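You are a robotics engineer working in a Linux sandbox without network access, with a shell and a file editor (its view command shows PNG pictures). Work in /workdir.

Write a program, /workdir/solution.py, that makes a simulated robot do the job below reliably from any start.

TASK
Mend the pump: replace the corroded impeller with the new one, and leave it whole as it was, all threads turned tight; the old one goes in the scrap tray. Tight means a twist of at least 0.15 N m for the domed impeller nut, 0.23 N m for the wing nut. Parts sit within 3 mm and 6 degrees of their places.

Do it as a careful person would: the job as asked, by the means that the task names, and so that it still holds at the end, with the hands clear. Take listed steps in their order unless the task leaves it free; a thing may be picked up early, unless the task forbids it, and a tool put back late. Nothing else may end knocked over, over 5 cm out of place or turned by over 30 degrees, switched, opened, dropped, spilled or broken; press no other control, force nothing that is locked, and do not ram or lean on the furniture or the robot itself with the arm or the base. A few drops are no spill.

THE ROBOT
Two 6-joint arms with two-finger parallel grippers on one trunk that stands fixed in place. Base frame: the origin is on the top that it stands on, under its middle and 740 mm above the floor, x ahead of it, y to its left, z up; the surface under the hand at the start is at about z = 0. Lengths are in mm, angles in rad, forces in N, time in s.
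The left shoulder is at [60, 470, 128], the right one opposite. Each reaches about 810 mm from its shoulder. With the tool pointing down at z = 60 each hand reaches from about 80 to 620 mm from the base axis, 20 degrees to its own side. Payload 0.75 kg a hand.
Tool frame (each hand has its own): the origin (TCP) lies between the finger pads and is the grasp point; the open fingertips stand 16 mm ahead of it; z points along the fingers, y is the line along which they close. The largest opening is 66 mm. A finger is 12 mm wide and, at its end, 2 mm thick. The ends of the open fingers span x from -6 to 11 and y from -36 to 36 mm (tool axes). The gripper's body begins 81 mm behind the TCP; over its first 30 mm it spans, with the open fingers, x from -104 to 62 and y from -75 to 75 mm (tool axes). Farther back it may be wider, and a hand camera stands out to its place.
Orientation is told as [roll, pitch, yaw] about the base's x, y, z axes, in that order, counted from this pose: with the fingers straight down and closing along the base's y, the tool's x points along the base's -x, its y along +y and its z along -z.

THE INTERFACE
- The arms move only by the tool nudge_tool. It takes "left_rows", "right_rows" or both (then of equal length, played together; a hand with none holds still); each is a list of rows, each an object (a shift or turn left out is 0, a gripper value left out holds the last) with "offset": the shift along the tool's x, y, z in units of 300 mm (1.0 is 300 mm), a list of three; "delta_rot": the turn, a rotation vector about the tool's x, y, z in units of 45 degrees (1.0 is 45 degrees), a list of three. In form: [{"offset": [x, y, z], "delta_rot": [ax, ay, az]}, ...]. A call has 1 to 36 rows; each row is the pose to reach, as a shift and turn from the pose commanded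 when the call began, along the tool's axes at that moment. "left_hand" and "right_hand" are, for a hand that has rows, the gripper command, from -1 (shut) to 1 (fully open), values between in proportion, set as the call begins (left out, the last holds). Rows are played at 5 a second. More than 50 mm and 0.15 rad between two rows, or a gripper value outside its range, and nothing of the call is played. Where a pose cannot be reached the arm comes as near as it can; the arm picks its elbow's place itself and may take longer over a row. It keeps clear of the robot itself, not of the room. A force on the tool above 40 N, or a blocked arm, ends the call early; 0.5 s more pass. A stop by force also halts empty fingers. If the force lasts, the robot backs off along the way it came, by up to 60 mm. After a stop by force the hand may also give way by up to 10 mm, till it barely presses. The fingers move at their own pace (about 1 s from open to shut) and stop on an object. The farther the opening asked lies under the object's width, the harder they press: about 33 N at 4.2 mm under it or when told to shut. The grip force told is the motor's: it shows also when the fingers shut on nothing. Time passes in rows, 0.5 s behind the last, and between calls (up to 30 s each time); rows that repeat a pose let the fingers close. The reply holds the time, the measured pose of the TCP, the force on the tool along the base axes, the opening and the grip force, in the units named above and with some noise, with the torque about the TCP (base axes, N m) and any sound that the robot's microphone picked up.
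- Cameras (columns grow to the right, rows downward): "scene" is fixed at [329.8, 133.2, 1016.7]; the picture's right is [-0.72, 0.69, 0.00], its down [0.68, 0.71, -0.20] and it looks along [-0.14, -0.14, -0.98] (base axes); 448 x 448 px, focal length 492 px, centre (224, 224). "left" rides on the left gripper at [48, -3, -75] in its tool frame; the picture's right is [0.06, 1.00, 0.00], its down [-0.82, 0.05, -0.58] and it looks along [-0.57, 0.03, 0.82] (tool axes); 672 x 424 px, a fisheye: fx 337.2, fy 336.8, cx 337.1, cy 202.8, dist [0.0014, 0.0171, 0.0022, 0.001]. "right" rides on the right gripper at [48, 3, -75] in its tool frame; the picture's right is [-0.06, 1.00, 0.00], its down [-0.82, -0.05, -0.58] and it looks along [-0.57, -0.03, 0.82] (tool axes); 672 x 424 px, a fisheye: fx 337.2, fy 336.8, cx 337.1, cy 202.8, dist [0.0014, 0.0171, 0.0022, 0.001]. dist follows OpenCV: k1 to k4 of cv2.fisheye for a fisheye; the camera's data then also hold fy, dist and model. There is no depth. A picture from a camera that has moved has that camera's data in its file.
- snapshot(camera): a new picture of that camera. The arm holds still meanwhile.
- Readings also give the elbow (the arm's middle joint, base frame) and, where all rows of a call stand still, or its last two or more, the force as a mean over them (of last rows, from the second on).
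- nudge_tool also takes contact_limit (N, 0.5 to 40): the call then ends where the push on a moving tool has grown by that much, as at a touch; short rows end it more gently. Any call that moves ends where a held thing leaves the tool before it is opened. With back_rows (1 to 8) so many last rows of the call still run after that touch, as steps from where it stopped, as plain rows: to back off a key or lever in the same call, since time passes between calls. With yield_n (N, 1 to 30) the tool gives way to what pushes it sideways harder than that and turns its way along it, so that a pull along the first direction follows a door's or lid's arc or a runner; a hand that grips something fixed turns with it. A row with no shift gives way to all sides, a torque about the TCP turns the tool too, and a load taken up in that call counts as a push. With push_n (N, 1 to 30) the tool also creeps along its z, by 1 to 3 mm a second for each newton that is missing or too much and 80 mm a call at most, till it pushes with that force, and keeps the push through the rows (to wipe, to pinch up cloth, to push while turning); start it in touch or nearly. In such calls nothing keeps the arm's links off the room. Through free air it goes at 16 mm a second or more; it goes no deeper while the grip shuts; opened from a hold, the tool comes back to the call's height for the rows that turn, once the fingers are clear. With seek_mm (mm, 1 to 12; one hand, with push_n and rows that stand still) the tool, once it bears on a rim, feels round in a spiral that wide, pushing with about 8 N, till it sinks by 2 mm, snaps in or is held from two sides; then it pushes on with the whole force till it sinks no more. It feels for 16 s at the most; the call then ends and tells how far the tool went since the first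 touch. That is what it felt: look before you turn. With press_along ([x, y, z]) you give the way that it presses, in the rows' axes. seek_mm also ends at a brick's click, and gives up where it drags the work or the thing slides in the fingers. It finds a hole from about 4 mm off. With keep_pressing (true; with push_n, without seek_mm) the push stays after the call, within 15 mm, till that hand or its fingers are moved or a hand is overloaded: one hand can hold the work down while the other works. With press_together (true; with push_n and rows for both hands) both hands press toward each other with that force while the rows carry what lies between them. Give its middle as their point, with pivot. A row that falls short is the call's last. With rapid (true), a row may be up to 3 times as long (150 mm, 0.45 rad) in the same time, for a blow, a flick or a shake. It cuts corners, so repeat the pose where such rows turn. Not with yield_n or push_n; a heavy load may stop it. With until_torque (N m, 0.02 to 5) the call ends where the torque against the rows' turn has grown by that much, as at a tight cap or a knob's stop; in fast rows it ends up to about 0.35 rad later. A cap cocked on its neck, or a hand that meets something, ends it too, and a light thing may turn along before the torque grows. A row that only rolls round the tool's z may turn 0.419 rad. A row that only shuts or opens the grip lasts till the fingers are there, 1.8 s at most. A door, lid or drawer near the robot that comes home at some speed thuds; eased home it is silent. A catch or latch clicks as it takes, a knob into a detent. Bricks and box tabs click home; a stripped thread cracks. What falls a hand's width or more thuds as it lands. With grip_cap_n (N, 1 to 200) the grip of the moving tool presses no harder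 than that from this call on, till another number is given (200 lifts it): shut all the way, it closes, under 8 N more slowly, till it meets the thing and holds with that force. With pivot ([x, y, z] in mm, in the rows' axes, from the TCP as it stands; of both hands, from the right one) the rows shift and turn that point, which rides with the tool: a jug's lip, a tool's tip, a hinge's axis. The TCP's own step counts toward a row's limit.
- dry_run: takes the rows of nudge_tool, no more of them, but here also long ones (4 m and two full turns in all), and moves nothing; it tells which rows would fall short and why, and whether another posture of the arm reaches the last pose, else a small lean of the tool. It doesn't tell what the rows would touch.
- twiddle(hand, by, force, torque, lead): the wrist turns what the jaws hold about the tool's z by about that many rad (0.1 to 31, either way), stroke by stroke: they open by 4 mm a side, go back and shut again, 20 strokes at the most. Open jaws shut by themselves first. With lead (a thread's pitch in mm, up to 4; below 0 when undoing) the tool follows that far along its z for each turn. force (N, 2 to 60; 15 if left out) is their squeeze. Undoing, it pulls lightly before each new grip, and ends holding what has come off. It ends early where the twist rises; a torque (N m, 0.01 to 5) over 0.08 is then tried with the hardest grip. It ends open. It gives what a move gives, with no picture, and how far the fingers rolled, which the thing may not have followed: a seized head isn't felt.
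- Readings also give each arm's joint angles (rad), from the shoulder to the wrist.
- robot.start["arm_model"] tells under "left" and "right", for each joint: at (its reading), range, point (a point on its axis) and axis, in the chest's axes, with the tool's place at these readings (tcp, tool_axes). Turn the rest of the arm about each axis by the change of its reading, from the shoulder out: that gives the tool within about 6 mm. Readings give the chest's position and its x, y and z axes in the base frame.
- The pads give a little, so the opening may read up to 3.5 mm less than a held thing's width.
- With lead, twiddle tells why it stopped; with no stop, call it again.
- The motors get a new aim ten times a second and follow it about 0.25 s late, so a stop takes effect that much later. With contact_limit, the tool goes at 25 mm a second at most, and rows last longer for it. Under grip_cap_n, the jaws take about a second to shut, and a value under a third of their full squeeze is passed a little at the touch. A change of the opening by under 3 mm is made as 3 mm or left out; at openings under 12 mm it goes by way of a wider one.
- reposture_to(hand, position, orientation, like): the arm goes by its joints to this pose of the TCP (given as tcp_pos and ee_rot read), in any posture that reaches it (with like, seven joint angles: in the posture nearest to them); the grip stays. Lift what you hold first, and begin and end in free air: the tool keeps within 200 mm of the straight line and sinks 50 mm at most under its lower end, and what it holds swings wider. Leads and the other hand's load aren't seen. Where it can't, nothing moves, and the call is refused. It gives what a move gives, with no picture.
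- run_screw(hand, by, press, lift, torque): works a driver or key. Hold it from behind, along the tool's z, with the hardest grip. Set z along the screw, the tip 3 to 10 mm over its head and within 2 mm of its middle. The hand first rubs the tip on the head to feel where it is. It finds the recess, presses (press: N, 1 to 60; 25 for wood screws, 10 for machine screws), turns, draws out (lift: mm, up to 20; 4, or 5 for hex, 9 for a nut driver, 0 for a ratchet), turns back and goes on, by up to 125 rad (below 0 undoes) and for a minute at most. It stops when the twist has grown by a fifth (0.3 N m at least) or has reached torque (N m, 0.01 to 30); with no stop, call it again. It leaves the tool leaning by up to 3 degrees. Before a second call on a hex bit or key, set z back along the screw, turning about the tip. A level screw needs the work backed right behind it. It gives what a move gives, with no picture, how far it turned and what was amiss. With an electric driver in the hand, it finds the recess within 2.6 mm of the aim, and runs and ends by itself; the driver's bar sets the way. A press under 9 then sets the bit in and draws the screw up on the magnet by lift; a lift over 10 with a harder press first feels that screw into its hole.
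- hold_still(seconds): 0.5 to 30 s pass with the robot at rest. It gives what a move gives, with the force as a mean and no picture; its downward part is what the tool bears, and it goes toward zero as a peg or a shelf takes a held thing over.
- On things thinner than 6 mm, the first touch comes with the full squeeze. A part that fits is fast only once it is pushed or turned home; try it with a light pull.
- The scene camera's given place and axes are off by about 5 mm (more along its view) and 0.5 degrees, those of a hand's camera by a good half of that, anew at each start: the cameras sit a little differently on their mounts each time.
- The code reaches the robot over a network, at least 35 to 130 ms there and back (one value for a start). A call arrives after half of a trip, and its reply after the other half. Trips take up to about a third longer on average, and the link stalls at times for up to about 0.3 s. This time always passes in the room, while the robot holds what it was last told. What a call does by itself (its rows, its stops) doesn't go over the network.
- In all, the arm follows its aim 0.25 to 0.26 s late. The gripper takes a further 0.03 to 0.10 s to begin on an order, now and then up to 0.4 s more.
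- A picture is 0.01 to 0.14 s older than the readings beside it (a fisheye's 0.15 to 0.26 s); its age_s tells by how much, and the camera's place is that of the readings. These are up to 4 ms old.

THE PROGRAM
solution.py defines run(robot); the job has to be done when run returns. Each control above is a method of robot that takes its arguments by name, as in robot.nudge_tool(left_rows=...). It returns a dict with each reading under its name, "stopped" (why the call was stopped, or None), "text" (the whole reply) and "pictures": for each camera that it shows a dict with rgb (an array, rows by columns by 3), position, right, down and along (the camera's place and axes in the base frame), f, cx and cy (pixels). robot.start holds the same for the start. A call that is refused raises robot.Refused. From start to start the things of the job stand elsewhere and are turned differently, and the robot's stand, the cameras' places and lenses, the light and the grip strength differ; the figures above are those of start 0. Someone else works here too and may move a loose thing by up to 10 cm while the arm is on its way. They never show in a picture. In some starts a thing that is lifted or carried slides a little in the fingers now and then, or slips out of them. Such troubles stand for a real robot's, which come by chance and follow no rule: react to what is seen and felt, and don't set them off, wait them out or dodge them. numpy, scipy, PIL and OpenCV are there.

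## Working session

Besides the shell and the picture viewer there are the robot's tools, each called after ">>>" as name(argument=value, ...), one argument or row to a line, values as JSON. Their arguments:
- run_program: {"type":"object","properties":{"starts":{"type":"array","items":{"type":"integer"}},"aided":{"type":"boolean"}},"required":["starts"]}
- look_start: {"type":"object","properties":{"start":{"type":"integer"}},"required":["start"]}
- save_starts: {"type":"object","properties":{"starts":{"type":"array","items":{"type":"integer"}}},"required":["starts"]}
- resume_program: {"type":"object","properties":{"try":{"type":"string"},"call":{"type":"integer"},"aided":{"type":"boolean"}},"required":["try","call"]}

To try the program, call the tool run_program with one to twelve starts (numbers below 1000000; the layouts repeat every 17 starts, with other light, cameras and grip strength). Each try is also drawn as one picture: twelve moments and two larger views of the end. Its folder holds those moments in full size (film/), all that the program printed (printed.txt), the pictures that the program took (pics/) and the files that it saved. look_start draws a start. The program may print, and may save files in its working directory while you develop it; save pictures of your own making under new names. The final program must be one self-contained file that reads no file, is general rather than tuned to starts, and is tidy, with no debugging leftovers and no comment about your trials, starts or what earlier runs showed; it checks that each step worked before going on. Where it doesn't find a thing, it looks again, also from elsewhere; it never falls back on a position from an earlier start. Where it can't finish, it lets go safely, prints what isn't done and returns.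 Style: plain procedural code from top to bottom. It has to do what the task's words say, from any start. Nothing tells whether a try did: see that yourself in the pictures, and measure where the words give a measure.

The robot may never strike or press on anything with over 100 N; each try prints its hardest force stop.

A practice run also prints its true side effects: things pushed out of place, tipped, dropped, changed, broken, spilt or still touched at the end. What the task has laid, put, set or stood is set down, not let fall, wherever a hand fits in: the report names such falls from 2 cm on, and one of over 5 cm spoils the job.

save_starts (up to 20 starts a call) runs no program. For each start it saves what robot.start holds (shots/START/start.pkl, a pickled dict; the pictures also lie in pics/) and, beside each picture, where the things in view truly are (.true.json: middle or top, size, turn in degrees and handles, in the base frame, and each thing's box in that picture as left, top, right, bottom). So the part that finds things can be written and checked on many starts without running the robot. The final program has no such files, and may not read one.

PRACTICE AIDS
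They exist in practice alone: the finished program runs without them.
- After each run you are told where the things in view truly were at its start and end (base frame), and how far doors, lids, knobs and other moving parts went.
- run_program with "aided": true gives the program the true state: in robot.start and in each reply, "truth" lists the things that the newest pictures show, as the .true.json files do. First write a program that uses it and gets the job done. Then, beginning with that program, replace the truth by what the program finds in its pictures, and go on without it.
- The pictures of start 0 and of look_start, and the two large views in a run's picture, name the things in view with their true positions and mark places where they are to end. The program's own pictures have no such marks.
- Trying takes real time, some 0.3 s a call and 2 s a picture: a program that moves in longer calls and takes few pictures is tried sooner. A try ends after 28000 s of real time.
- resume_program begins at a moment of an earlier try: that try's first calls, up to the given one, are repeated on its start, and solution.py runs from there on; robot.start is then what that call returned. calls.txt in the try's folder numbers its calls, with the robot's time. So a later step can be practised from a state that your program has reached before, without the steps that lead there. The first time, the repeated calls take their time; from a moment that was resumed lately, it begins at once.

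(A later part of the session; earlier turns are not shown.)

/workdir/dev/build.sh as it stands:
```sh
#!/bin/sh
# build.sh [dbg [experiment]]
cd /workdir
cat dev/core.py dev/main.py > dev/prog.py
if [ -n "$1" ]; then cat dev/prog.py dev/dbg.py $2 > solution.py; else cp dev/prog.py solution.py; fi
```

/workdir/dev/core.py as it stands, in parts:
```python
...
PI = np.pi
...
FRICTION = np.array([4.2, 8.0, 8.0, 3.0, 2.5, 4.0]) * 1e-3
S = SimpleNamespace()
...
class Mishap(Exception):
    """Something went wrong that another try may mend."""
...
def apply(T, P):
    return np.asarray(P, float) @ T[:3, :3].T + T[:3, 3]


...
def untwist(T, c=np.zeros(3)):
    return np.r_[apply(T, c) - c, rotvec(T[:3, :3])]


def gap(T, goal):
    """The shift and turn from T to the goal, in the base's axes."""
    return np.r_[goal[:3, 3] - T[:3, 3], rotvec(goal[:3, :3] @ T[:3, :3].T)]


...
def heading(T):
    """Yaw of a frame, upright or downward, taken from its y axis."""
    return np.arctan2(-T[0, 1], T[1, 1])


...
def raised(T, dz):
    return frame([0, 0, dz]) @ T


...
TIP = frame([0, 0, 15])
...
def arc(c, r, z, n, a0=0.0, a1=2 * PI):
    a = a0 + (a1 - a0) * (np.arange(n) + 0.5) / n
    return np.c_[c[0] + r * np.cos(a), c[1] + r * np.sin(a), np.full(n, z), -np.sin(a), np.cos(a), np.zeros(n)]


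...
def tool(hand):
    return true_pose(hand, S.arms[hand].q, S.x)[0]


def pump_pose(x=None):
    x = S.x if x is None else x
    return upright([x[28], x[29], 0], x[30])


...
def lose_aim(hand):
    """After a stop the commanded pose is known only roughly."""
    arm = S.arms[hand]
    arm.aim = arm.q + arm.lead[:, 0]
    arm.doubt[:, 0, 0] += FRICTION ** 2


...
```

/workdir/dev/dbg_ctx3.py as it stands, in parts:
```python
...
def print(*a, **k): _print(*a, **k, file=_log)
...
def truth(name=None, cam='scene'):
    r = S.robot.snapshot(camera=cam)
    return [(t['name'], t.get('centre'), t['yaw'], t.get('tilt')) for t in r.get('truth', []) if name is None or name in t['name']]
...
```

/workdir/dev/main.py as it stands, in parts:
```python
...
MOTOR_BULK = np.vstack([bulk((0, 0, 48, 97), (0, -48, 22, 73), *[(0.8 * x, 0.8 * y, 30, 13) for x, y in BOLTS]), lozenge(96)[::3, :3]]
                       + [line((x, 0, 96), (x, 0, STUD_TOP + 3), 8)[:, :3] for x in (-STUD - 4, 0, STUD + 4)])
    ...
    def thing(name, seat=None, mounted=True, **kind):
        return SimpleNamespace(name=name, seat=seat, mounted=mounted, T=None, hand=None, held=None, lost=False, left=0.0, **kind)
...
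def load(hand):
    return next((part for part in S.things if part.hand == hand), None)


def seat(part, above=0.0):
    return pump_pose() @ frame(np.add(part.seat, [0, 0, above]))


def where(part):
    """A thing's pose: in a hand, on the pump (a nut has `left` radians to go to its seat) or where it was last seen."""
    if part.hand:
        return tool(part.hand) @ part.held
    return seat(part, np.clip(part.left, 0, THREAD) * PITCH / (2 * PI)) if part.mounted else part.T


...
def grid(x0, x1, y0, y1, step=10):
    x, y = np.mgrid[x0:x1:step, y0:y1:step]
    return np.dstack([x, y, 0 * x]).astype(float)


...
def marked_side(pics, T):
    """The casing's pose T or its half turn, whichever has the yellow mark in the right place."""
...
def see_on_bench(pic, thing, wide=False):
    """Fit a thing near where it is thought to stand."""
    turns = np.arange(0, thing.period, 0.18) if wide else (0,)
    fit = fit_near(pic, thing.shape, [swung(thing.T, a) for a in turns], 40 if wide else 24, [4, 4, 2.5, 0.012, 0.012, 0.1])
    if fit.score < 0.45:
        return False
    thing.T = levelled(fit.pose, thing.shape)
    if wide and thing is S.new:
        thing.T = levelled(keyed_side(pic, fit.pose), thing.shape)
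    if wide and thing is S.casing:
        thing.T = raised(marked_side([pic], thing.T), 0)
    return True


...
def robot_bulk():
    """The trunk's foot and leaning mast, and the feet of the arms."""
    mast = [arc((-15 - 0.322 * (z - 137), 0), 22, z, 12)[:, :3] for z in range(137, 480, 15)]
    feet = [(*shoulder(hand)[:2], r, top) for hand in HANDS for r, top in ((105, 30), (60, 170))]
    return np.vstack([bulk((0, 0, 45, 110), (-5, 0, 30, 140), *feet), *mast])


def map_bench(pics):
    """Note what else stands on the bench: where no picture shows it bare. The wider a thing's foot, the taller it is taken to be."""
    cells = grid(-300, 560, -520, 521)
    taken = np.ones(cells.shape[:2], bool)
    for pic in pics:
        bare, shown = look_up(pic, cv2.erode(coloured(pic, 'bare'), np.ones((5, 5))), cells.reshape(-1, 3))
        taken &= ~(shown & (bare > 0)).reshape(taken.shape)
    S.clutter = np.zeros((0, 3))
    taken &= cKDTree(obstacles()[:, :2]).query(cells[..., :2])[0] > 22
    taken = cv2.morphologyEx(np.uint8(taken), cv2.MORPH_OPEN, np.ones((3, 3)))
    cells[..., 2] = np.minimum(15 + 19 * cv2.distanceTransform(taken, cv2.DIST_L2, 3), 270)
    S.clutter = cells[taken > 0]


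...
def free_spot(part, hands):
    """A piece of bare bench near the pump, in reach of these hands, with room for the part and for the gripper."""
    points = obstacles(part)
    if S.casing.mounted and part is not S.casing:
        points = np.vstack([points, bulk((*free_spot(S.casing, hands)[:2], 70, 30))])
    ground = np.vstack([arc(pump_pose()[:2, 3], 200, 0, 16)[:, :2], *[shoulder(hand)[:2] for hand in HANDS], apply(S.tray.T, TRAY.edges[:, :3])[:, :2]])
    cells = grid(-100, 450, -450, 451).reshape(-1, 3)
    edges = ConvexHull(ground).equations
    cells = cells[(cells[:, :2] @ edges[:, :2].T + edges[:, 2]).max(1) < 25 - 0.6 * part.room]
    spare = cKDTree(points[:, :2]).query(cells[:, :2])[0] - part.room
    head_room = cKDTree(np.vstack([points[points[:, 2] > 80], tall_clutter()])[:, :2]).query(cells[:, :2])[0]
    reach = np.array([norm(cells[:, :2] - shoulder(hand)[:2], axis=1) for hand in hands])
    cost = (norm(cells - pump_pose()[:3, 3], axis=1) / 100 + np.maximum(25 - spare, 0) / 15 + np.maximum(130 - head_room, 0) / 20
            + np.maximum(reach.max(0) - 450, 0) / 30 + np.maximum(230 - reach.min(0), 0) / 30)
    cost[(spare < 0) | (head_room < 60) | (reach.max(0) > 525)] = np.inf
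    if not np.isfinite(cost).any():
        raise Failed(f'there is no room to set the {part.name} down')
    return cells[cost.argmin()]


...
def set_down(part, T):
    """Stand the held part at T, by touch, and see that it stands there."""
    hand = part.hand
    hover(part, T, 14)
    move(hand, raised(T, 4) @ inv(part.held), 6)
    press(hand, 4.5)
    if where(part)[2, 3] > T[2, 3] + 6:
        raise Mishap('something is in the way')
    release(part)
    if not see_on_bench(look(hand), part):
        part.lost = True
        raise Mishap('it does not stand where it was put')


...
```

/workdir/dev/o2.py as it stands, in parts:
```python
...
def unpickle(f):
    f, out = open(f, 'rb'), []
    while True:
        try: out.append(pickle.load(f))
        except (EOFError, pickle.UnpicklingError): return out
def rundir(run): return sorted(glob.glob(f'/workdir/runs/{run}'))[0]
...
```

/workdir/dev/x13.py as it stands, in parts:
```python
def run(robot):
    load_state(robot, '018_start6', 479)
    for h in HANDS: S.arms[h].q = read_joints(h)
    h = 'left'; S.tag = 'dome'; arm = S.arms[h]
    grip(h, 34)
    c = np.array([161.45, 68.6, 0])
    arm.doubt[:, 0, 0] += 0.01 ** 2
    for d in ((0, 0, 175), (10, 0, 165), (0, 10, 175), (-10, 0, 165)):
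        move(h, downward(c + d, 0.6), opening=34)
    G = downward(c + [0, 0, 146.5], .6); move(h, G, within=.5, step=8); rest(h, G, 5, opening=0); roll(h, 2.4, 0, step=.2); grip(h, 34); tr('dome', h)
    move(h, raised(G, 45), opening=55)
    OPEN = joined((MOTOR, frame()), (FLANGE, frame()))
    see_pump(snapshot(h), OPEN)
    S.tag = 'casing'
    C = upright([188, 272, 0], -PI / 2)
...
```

```bash
cd /workdir/dev; python -c "
from o2 import *
rs = unpickle(rundir('023_start6')+'/replies.pkl')
for n,name,a,r in rs:
    if name=='snapshot':
        print(n, a, list(r.keys())); 
        for t in r['truth']: print(t)
        break
print(rs[0][3]['text'][:1500])
"; cat ../runs/022_start6/printed.txt | tail -40; ls ../runs/022_start6 ../runs/022_start6/film
```

```text
3 {'camera': 'left'} ['stopped', 'text', 'taken', 'truth']
{'name': 'new impeller', 'centre': [174.0, -48.0, 10.0], 'size': [56.0, 56.0, 20.0], 'yaw': 167.0, 'tilt': 0, 'foot_top_z': [0.0, 20.0]}
{'name': 'blue pump casing', 'centre': [172.0, 70.0, 125.0], 'size': [138.0, 109.0, 57.0], 'yaw': -90.0, 'tilt': 0, 'foot_top_z': [96.0, 153.0]}
{'name': 'domed impeller nut', 'centre': [160.0, 70.0, 136.0], 'size': [20.0, 20.0, 19.0], 'yaw': -90.0, 'tilt': 0, 'foot_top_z': [127.0, 146.0]}
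{'name': 'wing nut', 'centre': [160.0, 128.0, 138.0], 'size': [34.0, 17.0, 22.0], 'yaw': -90.0, 'tilt': 0, 'foot_top_z': [127.0, 149.0]}
{'name': 'wing nut', 'centre': [160.0, 12.0, 138.0], 'size': [34.0, 17.0, 22.0], 'yaw': -90.0, 'tilt': 0, 'foot_top_z': [127.0, 149.0]}
{'name': 'corroded impeller', 'centre': [160.0, 70.0, 117.0], 'size': [56.0, 56.0, 20.0], 'yaw': -90.0, 'tilt': 0, 'foot_top_z': [107.0, 127.0]}
{'name': 'scrap', 'top': [111.0, -201.0, 4.0], 'size': [144.0, 124.0], 'yaw': -68.0}
{'name': 'scrap tray', 'centre': [111.0, -201.0, 16.0], 'size': [150.0, 130.0, 32.0], 'yaw': -68.0, 'tilt': 0, 'foot_top_z': [0.0, 32.0]}
{'name': 'pump leaflet', 'centre': [416.0, 44.0, 133.0], 'size': [420.0, 193.0, 265.0], 'yaw': -89.0, 'tilt': 0, 'foot_top_z': [0.0, 265.0]}
{'name': 'twenty tooth gear', 'centre': [400.0, 350.0, 10.0], 'size': [44.0, 44.0, 20.0], 'yaw': -82.0, 'tilt': 0, 'foot_top_z': [0.0, 20.0]}
t: 4.4
left_tcp_pos: [148.7, 230.9, 320.1]
left_ee_rot: [-0.01, 0.003, 1.574]
left_wrist_force: [0.4, -1.7, 0.9]
left_mean force: [0.79, -1.44, 1.13]
left_torque: [0.0, 0.01, 0.01]
left_width: 65.9
left_gripper_force: 0.1
left_joint angles: [1.222, -0.305, 0.0, 1.58, -0.009, 1.861, 2.793]
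left_elbow: [49.2, 500.9, 432.1]
right_tcp_pos: [282.9, -53.7, 295.1]
right_ee_rot: [-0.016, 0.012, 0.009]
right_wrist_force: [1.1, 1.5, 0.6]
right_mean force: [1.32, 2.29, 0.98]
right_torque: [-0.08, -0.01, -0.04]
right_width: 65.9
right_gripper_force: 0.1
right_joint angles: [1.079, 0.597, 0.0, 0.443, 0.003, 2.122, 1.07]
right_elbow: [163.0, -278.1, 343.1]
left joints allow a turn about the tool's z of: [5.76, -0.175]
chest position: [0.1, -0.0, 128.0]
chest axes: [[1.0, 0.0, 0.0], [0.0, 1.0, 0.0], [0.0, 0.0, 1.0]]
693[grip] t 1169.8 p [162.96 124.61 149.5 ] tilt [-0.01 -0.44] yaw 68.7 q6 2.56 F [-0.1, -2.0, 0.4] T [-0.01, -0.03, -0.03] w 15.8 g 32.3 
694[st8] t 1172.1 p [163.58 126.1  148.95] tilt [-0.15 -0.15] yaw -110.2 q6 -0.57 F [0.4, 1.0, -0.4] T [0.01, 0.15, 0.1] w 15.8 g 31.9 
696[grip] t 1177.5 p [163.17 125.3  148.98] tilt [-0.08 -0.3 ] yaw 68.7 q6 2.56 F [1.1, 0.1, 0.6] T [0.02, 0.01, -0.04] w 15.8 g 32.3 
697[st9] t 1179.9 p [163.27 125.31 148.47] tilt [-0.13 -0.27] yaw -110.1 q6 -0.56 F [-0.5, -0.8, -0.5] T [0.01, 0.18, 0.02] w 15.8 g 32.1 
699[grip] t 1185.2 p [162.99 124.5  148.52] tilt [-0.15 -0.52] yaw 69.0 q6 2.56 F [-0.9, -1.3, 2.3] T [0.1, 0.16, 0.03] w 15.8 g 31.9 
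700[st10] t 1187.6 p [163.69 126.2  147.95] tilt [-0.15 -0.15] yaw -110.1 q6 -0.57 F [0.5, 0.0, 0.4] T [0.04, 0.17, 0.05] w 15.8 g 31.6 
702[grip] t 1193.1 p [163.2  124.79 147.91] tilt [-0.24 -0.43] yaw 68.9 q6 2.56 F [1.1, 0.0, 1.3] T [0.09, 0.03, -0.02] w 15.8 g 31.7 
703[st11] t 1195.4 p [163.4  125.8  147.47] tilt [-0.25 -0.24] yaw -109.8 q6 -0.56 F [-0.2, -0.6, -1.0] T [0.1, 0.18, 0.05] w 15.8 g 32.5 
705[grip] t 1200.8 p [163.07 125.02 147.27] tilt [ 0.02 -0.33] yaw 68.9 q6 2.56 F [-0.8, 0.3, 0.8] T [0.02, 0.09, -0.02] w 15.8 g 32.2 
706[st12] t 1202.8 p [163.06 125.33 146.86] tilt [ 0.03 -0.3 ] yaw -79.3 q6 -0.02 F [-0.4, 1.1, 2.1] T [0.0, 0.18, 0.07] w 15.8 g 31.8 
   truth [('wing nut', [160.0, 12.0, 138.0], 38.0, 0), ('wing nut', [160.0, 128.0, 138.0], 112.0, 0)]
708[turn0] t 1203.8 p [163.07 125.32 146.86] tilt [-0.08 -0.27] yaw -86.2 q6 -0.15 F [-0.5, 0.8, 1.7] T [0.0, 0.2, 0.06] w 15.8 g 32.2 
   truth [('wing nut', [160.0, 12.0, 138.0], 38.0, 0), ('wing nut', [160.0, 128.0, 138.0], 105.0, 0)]
710[turn1] t 1204.9 p [163.05 125.33 146.85] tilt [ 0.03 -0.24] yaw -93.3 q6 -0.27 F [-0.1, -0.4, -0.6] T [-0.05, 0.18, 0.07] w 15.8 g 31.2 
   truth [('wing nut', [160.0, 12.0, 138.0], 38.0, 0), ('wing nut', [160.0, 128.0, 138.0], 98.0, 0)]
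712[turn2] t 1205.9 p [163.16 125.33 146.76] tilt [ 0.03 -0.3 ] yaw -100.0 q6 -0.39 F [-0.3, -0.7, 0.0] T [0.05, 0.19, 0.05] w 15.8 g 32.0 
   truth [('wing nut', [160.0, 12.0, 138.0], 38.0, 0), ('wing nut', [160.0, 128.0, 138.0], 91.0, 0)]
714[turn3] t 1207.2 p [163.17 125.43 146.77] tilt [ 0.04 -0.38] yaw -106.9 q6 -0.51 F [-0.4, -0.4, 1.1] T [-0.03, 0.06, 0.09] w 15.8 g 32.2 
   truth [('wing nut', [160.0, 12.0, 138.0], 38.0, 0), ('wing nut', [160.0, 128.0, 138.0], 85.0, 0)]
716[turn4] t 1208.2 p [163.17 125.43 146.77] tilt [ 0.01 -0.36] yaw -113.6 q6 -0.62 F [-0.2, -1.4, 1.8] T [0.11, 0.19, 0.09] w 15.8 g 32.0 
   truth [('wing nut', [160.0, 12.0, 138.0], 38.0, 0), ('wing nut', [160.0, 128.0, 138.0], 78.0, 0)]
718[turn5] t 1209.2 p [163.17 125.32 146.76] tilt [-0.04 -0.28] yaw -120.4 q6 -0.74 F [0.0, 1.3, 0.7] T [0.03, 0.16, 0.14] w 15.8 g 31.7 
   truth [('wing nut', [160.0, 12.0, 138.0], 38.0, 0), ('wing nut', [160.0, 128.0, 138.0], 71.0, 0)]
720[turn6] t 1210.3 p [163.17 125.33 146.76] tilt [ 0.   -0.32] yaw -127.3 q6 -0.86 F [-1.5, 0.9, 0.0] T [-0.02, 0.07, 0.24] w 15.8 g 32.1 
   truth [('wing nut', [160.0, 12.0, 138.0], 38.0, 0), ('wing nut', [160.0, 128.0, 138.0], 64.0, 0)]
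722[turn7] t 1211.5 p [163.18 125.32 146.78] tilt [-0.02 -0.42] yaw -134.1 q6 -0.98 F [-0.1, -1.3, 1.1] T [0.1, 0.11, 0.19] w 15.8 g 31.7 
   truth [('wing nut', [160.0, 12.0, 138.0], 38.0, 0), ('wing nut', [160.0, 128.0, 138.0], 64.0, 0)]
724[turn8] t 1212.6 p [163.17 125.32 146.77] tilt [-0.03 -0.33] yaw -141.1 q6 -1.10 F [-1.2, -0.3, 0.8] T [-0.01, 0.09, 0.18] w 15.8 g 31.7 
   truth [('wing nut', [160.0, 12.0, 138.0], 38.0, 0), ('wing nut', [160.0, 128.0, 138.0], 63.0, 0)]
726[turn9] t 1213.6 p [163.57 125.52 146.75] tilt [ 0.02 -0.24] yaw -147.6 q6 -1.22 F [-1.3, 0.6, 2.4] T [0.08, 0.12, 0.26] w 15.5 g 32.4 
   truth [('wing nut', [160.0, 12.0, 138.0], 38.0, 0), ('wing nut', [160.0, 128.0, 138.0], 63.0, 0)]
728[turn10] t 1214.8 p [163.8  125.41 146.77] tilt [-0.09 -0.34] yaw -154.4 q6 -1.34 F [-1.3, 0.3, -0.5] T [0.06, 0.12, 0.35] w 15.5 g 32.1 
   truth [('wing nut', [160.0, 12.0, 138.0], 38.0, 0), ('wing nut', [160.0, 128.0, 138.0], 57.0, 0)]
730[turn11] t 1215.8 p [163.69 125.42 146.78] tilt [-0.  -0.4] yaw -161.1 q6 -1.45 F [-1.6, -0.6, 1.9] T [0.1, 0.04, 0.47] w 15.5 g 32.1 
   truth [('wing nut', [160.0, 12.0, 138.0], 38.0, 0), ('wing nut', [160.0, 128.0, 138.0], 51.0, 0)]
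732[turn12] t 1216.9 p [163.29 125.42 146.79] tilt [-0.09 -0.41] yaw -168.0 q6 -1.57 F [-2.7, 0.6, 3.0] T [-0.05, -0.09, 0.54] w 16.2 g 32.0 
   truth [('wing nut', [160.0, 12.0, 138.0], 38.0, 0), ('wing nut', [160.0, 128.0, 138.0], 48.0, 0)]
734[turn13] t 1217.9 p [162.68 125.62 146.68] tilt [-0.19 -0.29] yaw -174.5 q6 -1.69 F [-3.0, 3.2, 3.9] T [-0.14, -0.14, 0.59] w 16.9 g 32.0 
   truth [('wing nut', [160.0, 12.0, 138.0], 38.0, 0), ('wing nut', [160.0, 128.0, 138.0], 44.0, 0)]
   truth [('wing nut', [160.0, 12.0, 138.0], 38.0, 0), ('wing nut', [160.0, 128.0, 138.0], 44.0, 0)]
../runs/022_start6:
arms.pkl
calls.txt
film
film.png
ov_000_pump.jpg
ov_001_wing.jpg
ov_002_wing.jpg
ov_003_held.jpg
ov_003_pump.jpg
ov_004_held.jpg
ov_004_pump.jpg
ov_006_wing.jpg
ov_007_wing.jpg
ov_008_held.jpg
ov_008_pump.jpg
ov_009_held.jpg
ov_009_pump.jpg
pics
pics.pkl
printed.txt
replies.pkl
solution.py
states.pkl

../runs/022_start6/film:
00_857s.png
01_902s.png
02_902s.png
03_951s.png
04_1003s.png
05_1003s.png
06_1057s.png
07_1057s.png
08_1116s.png
09_1176s.png
10_1176s.png
11_1221s.png
```

```bash
cd /workdir/dev; df -h /workdir | tail -1; du -sh ../runs; ls ../runs/022_start6/pics | head -8; head -5 ../runs/022_start6/calls.txt; tail -3 ../runs/022_start6/calls.txt
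python - <<'E'
import re
s = open('main.py').read()
s = s.replace("thing.T = raised(marked_side([pic], thing.T), 0)", "thing.T = marked_side([pic], thing.T)")
s = s.replace("""    taken = cv2.morphologyEx(np.uint8(taken), cv2.MORPH_OPEN, np.ones((3, 3)))
""", """    taken = cv2.morphologyEx(cv2.morphologyEx(np.uint8(taken), cv2.MORPH_OPEN, np.ones((3, 3))), cv2.MORPH_CLOSE, np.ones((7, 7)))
""")
old = s[s.index("    ground = np.vstack([arc(pump_pose()"):s.index("    spare = cKDTree(points[:, :2])")]
s = s.replace(old, """    ground = ConvexHull(np.vstack([S.robot_bulk[S.robot_bulk[:, 2] < 1], apply(pump_pose(), MOTOR_BULK), apply(S.tray.T, S.tray.bulk)])[:, :2])
    cells = grid(-100, 450, -450, 451).reshape(-1, 3)
    overhang = (cells[:, :2] @ ground.equations[:, :2].T + ground.equations[:, 2]).max(1) + 0.6 * part.room
""")
s = s.replace("""np.maximum(230 - reach.min(0), 0) / 30)
    cost[(spare < 0) | (head_room < 60) | (reach.max(0) > 525)] = np.inf""", """np.maximum(230 - reach.min(0), 0) / 30 + np.maximum(overhang, 0) / 60)
    cost[(spare < 0) | (head_room < 60) | (reach.max(0) > 525) | (overhang > 100)] = np.inf""")
s = s.replace("""    if where(part)[2, 3] > T[2, 3] + 6:
        raise Mishap('something is in the way')""", """    if abs(where(part)[2, 3] - T[2, 3]) > 6:
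        raise Mishap('it does not come to stand')""")
open('main.py', 'w').write(s)
c = open('core.py').read()
c = c.replace("arm.doubt[:, 0, 0] += FRICTION ** 2", "arm.doubt[:, 0, 0] += 0.01 ** 2")
open('core.py', 'w').write(c)
E
cat > dbg.py <<'E'


# ---------------------------------------------------------------- debugging (never in the final program)
import pickle, time, traceback
np.set_printoptions(precision=1, suppress=True, linewidth=190)
RESUME = None
D = SimpleNamespace(n=0, truth={}, step=-1, depth=0, pics=0, verbose=0, last=None)
_print = print
_log = open('log.txt', 'a', buffering=1)
def log(*a): _print(f"{D.n:4d} {S.now['t']:6.1f} " + '  ' * D.depth, *a, file=_log)
def print(*a): log('PRINT', *a); _print(f'[{D.n}]', *a)
def pose_text(T): return f'{T[:3, 3]} yaw {np.degrees(heading(T)):.1f} lean {np.degrees(np.arccos(min(abs(T[2, 2]), 1))):.1f}'
def text_of(a):
    if isinstance(a, SimpleNamespace): return getattr(a, 'name', None) or (f'pic{getattr(a, "n", "")}' if hasattr(a, 'rgb') else 'ns')
    if isinstance(a, np.ndarray): return pose_text(a) if a.shape == (4, 4) else str(a)
    if isinstance(a, (list, tuple, set)): return '[' + ', '.join(map(text_of, a)) + ']' if len(a) < 4 else f'[{len(a)}]'
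    if isinstance(a, float): return f'{a:.2f}'
    return getattr(a, '__name__', None) or str(a)
def show(h):
    r = S.now
    return f"{h[0]} {pose_text(tool(h))} q6 {S.arms[h].q[5]:.2f} F {r[h+'_wrist_force']} T {r[h+'_torque']} w {r[h+'_width']} g {r[h+'_gripper_force']}"
def note_truth(reply):
    for t in reply.get('truth', []):
        if 'centre' not in t: continue
        v = (*t['centre'], t['yaw'], t.get('tilt'))
        known = D.truth.setdefault(t['name'], [])
        if v not in known[-3:]:
            known.append(v); log('      TRUTH', t['name'], v)
class Counted:
    def __init__(self, robot): self.robot, self.start, self.Refused = robot, robot.start, robot.Refused
    def __getattr__(self, name):
        def f(**a):
            r = getattr(self.robot, name)(**a); D.n += 1
            pickle.dump((D.n, name, a, {k: v for k, v in r.items() if k not in ('pictures', 'text')}), open('replies.pkl', 'ab'))
            note_truth(r)
            more = [l for l in r['text'].split('\n') if not l.startswith(('t:', 'left', 'right', 'chest'))] if name != 'snapshot' else []
            if r.get('stopped') or more: log('      !!', r.get('stopped'), more)
            return r
        return f
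_wake, _list_things, _persist, _snapshot, _search, _run = wake, list_things, persist, snapshot, search, run
def wake(robot):
    _wake(Counted(robot)); note_truth(robot.start)
def list_things():
    _list_things()
    if RESUME:
        f = open(f'/workdir/runs/{RESUME[0]}/states.pkl', 'rb')
        while True:
            n, step, st = pickle.load(f)
            if n == RESUME[1]: break
        fresh = [vars(t) for t in S.things]
        vars(S).update(st); D.n, D.skip = n, step
        for t, f in zip(S.things, fresh):
            vars(t).update({k: v for k, v in f.items() if k not in ('T', 'hand', 'held', 'lost', 'left', 'mounted') or k not in vars(t)})
def persist(step, *a):
    D.step += 1
    if RESUME and D.step < D.skip: return
    if D.step >= globals().get('LAST', 99): raise SystemExit
    pickle.dump((D.n, D.step, {k: v for k, v in vars(S).items() if k not in ('robot', 'now')}), open('states.pkl', 'ab'))
    log(f'======== step {D.step}', step.__name__, *map(text_of, a), f'cpu {time.process_time():.0f}')
    return _persist(step, *a)
def snapshot(camera):
    pic = _snapshot(camera); pic.n = D.n
    pickle.dump({k: v for k, v in vars(pic).items() if k not in ('tones', 'grain', 'rgb', 'tints')} | dict(x=S.x.copy(), t=S.now['t']), open('pics.pkl', 'ab'))
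    return pic
def search(pic, guesses, thing, reach, spread, tries=4):
    fit = _search(pic, guesses, thing, reach, spread, tries); D.last = fit
    name = next((k for k, v in globals().items() if v is thing), 'pump')
    log(f'  fit {name} pic{getattr(pic, "n", "")} score {fit.score:.2f} n {fit.count} {pose_text(pic.pose @ fit.T)} off {untwist(inv(guesses[0]) @ fit.T, thing.middle) * [1, 1, 1, 57, 57, 57] if len(guesses) == 1 else ""}')
    if fit.count: pickle.dump((getattr(pic, 'n', 0), name, fit.T, fit.edges, fit.score), open('fits.pkl', 'ab'))
    return fit
def traced(name, enter=True, after=None):
    inner = globals()[name]
    def outer(*a, **k):
        if enter: log('>', name, *map(text_of, a)); D.depth += 1
        try: r = inner(*a, **k)
        finally: D.depth -= enter
        if after: log('<' if enter else '-', name, *([] if enter else map(text_of, a)), '=>', text_of(r), after(*a))
        return r
    outer.__name__ = name
    globals()[name] = outer
for _n in ('hunt', 'inspect', 'take', 'set_down', 'put_aside', 'unscrew', 'run_down', 'tighten_dome', 'back_off', 'release', 'hover'): traced(_n)
for _n in ('plan', 'free_spot', 'best_target', 'sweep', 'back_on_pump', 'see_on_bench', 'find', 'keyed_side'): traced(_n, False, lambda *a: '')
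for _n in ('travel', 'press', 'comes_away'): traced(_n, False, lambda h, *a: '| ' + show(h))
traced('trim', False, lambda h, goal, w: f'| miss {gap(tool(h) @ TIP, goal @ TIP) * [1, 1, 1, 57, 57, 57]}')
traced('shut_on', False, lambda p, h: show(h))
traced('stroke', False, lambda p, *a: f'left {p.left / PI:.2f}pi ' + show(S.main))
traced('line_up', True, lambda p, *a: pose_text(inv(seat(p)) @ where(p)))
def run(robot):
    try: _run(robot)
    except SystemExit: pass
    except Exception:
        log(traceback.format_exc()); _print(traceback.format_exc()[-600:])
    pickle.dump((D.n, 99, {k: v for k, v in vars(S).items() if k not in ('robot', 'now')}), open('states.pkl', 'ab'))
    _print(f"end t {S.now['t']} calls {D.n} cpu {time.process_time():.0f}")
E
./build.sh dbg; cd /workdir; python -c "import solution"; rm -f log.txt; cd dev; python s5.py 0 6 8 14 16
```

```text
/dev/vda        252G  2.0G   80G   3% /
505M	../runs
610_left.json
610_left.png
611_left.json
611_left.png
617_left.json
617_left.png
624_left.json
624_left.png
1 3.2 s nudge_tool
2 5.7 s nudge_tool
3 5.7 s snapshot
4 10.7 s nudge_tool
5 10.7 s snapshot
738 1219.2 s snapshot
739 1220.6 s nudge_tool
740 1220.7 s snapshot
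0 pump True [-5. -1.] 0.4 | scrap tray [-9.  2.] 1 | new impeller [-3.  6.] -5 6.9s casing -90 cor ('left', np.float64(0.36)) new ('right', np.float64(0.0)) 1.6s
6 pump True [1. 5.] -0.3 | scrap tray [-0.  4.] -0 | new impeller [-7.  2.] -5 8.1s casing 90 cor ('right', np.float64(0.36)) new ('right', np.float64(0.36)) 1.8s
8 pump True [-1. -1.] 0.6 | scrap tray [ 3. -4.] 1 | new impeller [ 3. -1.] 3 7.2s casing -90 cor ('right', np.float64(0.36)) new ('right', np.float64(0.2)) 1.2s
14 pump True [-4. -3.] 0.5 | scrap tray [-2. -7.] 0 | new impeller [-3. -5.] -4 7.5s casing 90 cor ('right', np.float64(0.0)) new ('right', np.float64(0.0)) 2.6s
16 pump True [-3.  2.] -0.6 | scrap tray [-1.  6.] -0 | new impeller [ 2. -4.] -5 6.2s casing -90 cor ('left', np.float64(0.36)) new ('left', np.float64(0.36)) 1.4s
```

>>> run_program(
  starts=[6,0],
  aided=true,
)

```text
start 6: the program ran to its end; ended at 1356 s after 777 calls; force stops 1, the hardest at 44 N; side effects: none; picture: runs/025_start6/film.png
truly, at the start (base frame, mm): new impeller middle [174.0, -48.0, 10.0], turned 167.0 degrees; blue pump casing middle [172.0, 70.0, 125.0], turned -90.0 degrees; domed impeller nut middle [160.0, 70.0, 136.0], turned -90.0 degrees; wing nut middle [160.0, 128.0, 138.0], turned -90.0 degrees; wing nut middle [160.0, 12.0, 138.0], turned -90.0 degrees; scrap top [111.0, -201.0, 4.0], turned -68.0 degrees; pump leaflet middle [416.0, 44.0, 133.0], turned -89.0 degrees; twenty tooth gear middle [400.0, 350.0, 10.0], turned -82.0 degrees; scrap tray middle [111.0, -201.0, 16.0], turned -68.0 degrees
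truly, at the end (base frame, mm): blue pump casing middle [171.0, 70.0, 125.0], turned -90.0 degrees; domed impeller nut middle [160.0, 70.0, 136.0], turned 129.0 degrees; wing nut middle [160.0, 128.0, 138.0], turned 172.0 degrees; wing nut middle [160.0, 12.0, 138.0], turned 8.0 degrees; corroded impeller middle [112.0, -197.0, 14.0], turned -91.0 degrees; scrap top [111.0, -201.0, 4.0], turned -68.0 degrees; twenty tooth gear middle [400.0, 350.0, 10.0], turned -82.0 degrees; scrap tray middle [111.0, -201.0, 16.0], turned -68.0 degrees; pump leaflet middle [416.0, 44.0, 133.0], turned -89.0 degrees
[39] Mishap: the fingers closed to 31.0 mm instead of 15.7.
[105] Mishap: it does not stand where it was put.
[143] Mishap: the fingers closed to 30.2 mm instead of 15.7.
[159] Mishap: the fingers closed to 30.6 mm instead of 15.7.
[172] Mishap: the fingers closed to 29.9 mm instead of 15.7.
[229] Mishap: stopped in row 3 (left hand): the force on the tool passed its limit at 44 N (the readings are from after the stop); the commanded pose is now the measured one.
[236] Mishap: it does not come to stand.
[247] Mishap: it does not stand where it was put.
[561] Mishap: the pump cannot be made out.
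[566] Mishap: the pump cannot be made out.
[777] The pump is mended.
end t 1356.0 calls 777 cpu 50

start 0: the program ran to its end; ended at 689 s after 328 calls; force stops 0; side effects: none; picture: runs/025_start0/film.png
truly, at the start (base frame, mm): new impeller middle [273.0, -111.0, 10.0], turned -17.0 degrees; blue pump casing middle [128.0, -70.0, 125.0], turned 90.0 degrees; domed impeller nut middle [140.0, -70.0, 136.0], turned 90.0 degrees; wing nut middle [140.0, -128.0, 138.0], turned 90.0 degrees; wing nut middle [140.0, -12.0, 138.0], turned 90.0 degrees; corroded impeller middle [140.0, -70.0, 117.0], turned 90.0 degrees; scrap top [191.0, 166.0, 4.0], turned 168.0 degrees; scrap tray middle [191.0, 166.0, 16.0], turned 168.0 degrees
truly, at the end (base frame, mm): new impeller middle [273.0, -111.0, 10.0], turned -17.0 degrees; blue pump casing middle [128.0, -70.0, 125.0], turned 90.0 degrees; domed impeller nut middle [140.0, -70.0, 136.0], turned 90.0 degrees; wing nut middle [288.0, -231.0, 8.0], turned -124.0 degrees; wing nut middle [195.0, -269.0, 11.0], turned 59.0 degrees; scrap top [191.0, 166.0, 4.0], turned 168.0 degrees; scrap tray middle [191.0, 166.0, 16.0], turned 168.0 degrees
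[39] Mishap: the fingers closed to 30.2 mm instead of 15.7.
[52] Mishap: the fingers closed to 30.9 mm instead of 15.7.
[115] Mishap: it does not stand where it was put.
[135] Mishap: the wing nut slipped out of the fingers.
[249] Mishap: it does not stand where it was put.
[269] Mishap: the wing nut slipped out of the fingers.
[294] Mishap: the left hand finds no clear way to [-237.  -99.  186.].
[324] Stopped: the wing nut is nowhere to be seen. Not done: take the wing nut off; take the casing off; take the domed nut off; put the corroded impeller in the scrap tray; fit the new impeller; screw the domed nut on; put the casing back; screw a wing nut on; screw a wing nut on.
end t 689.1 calls 328 cpu 34
```

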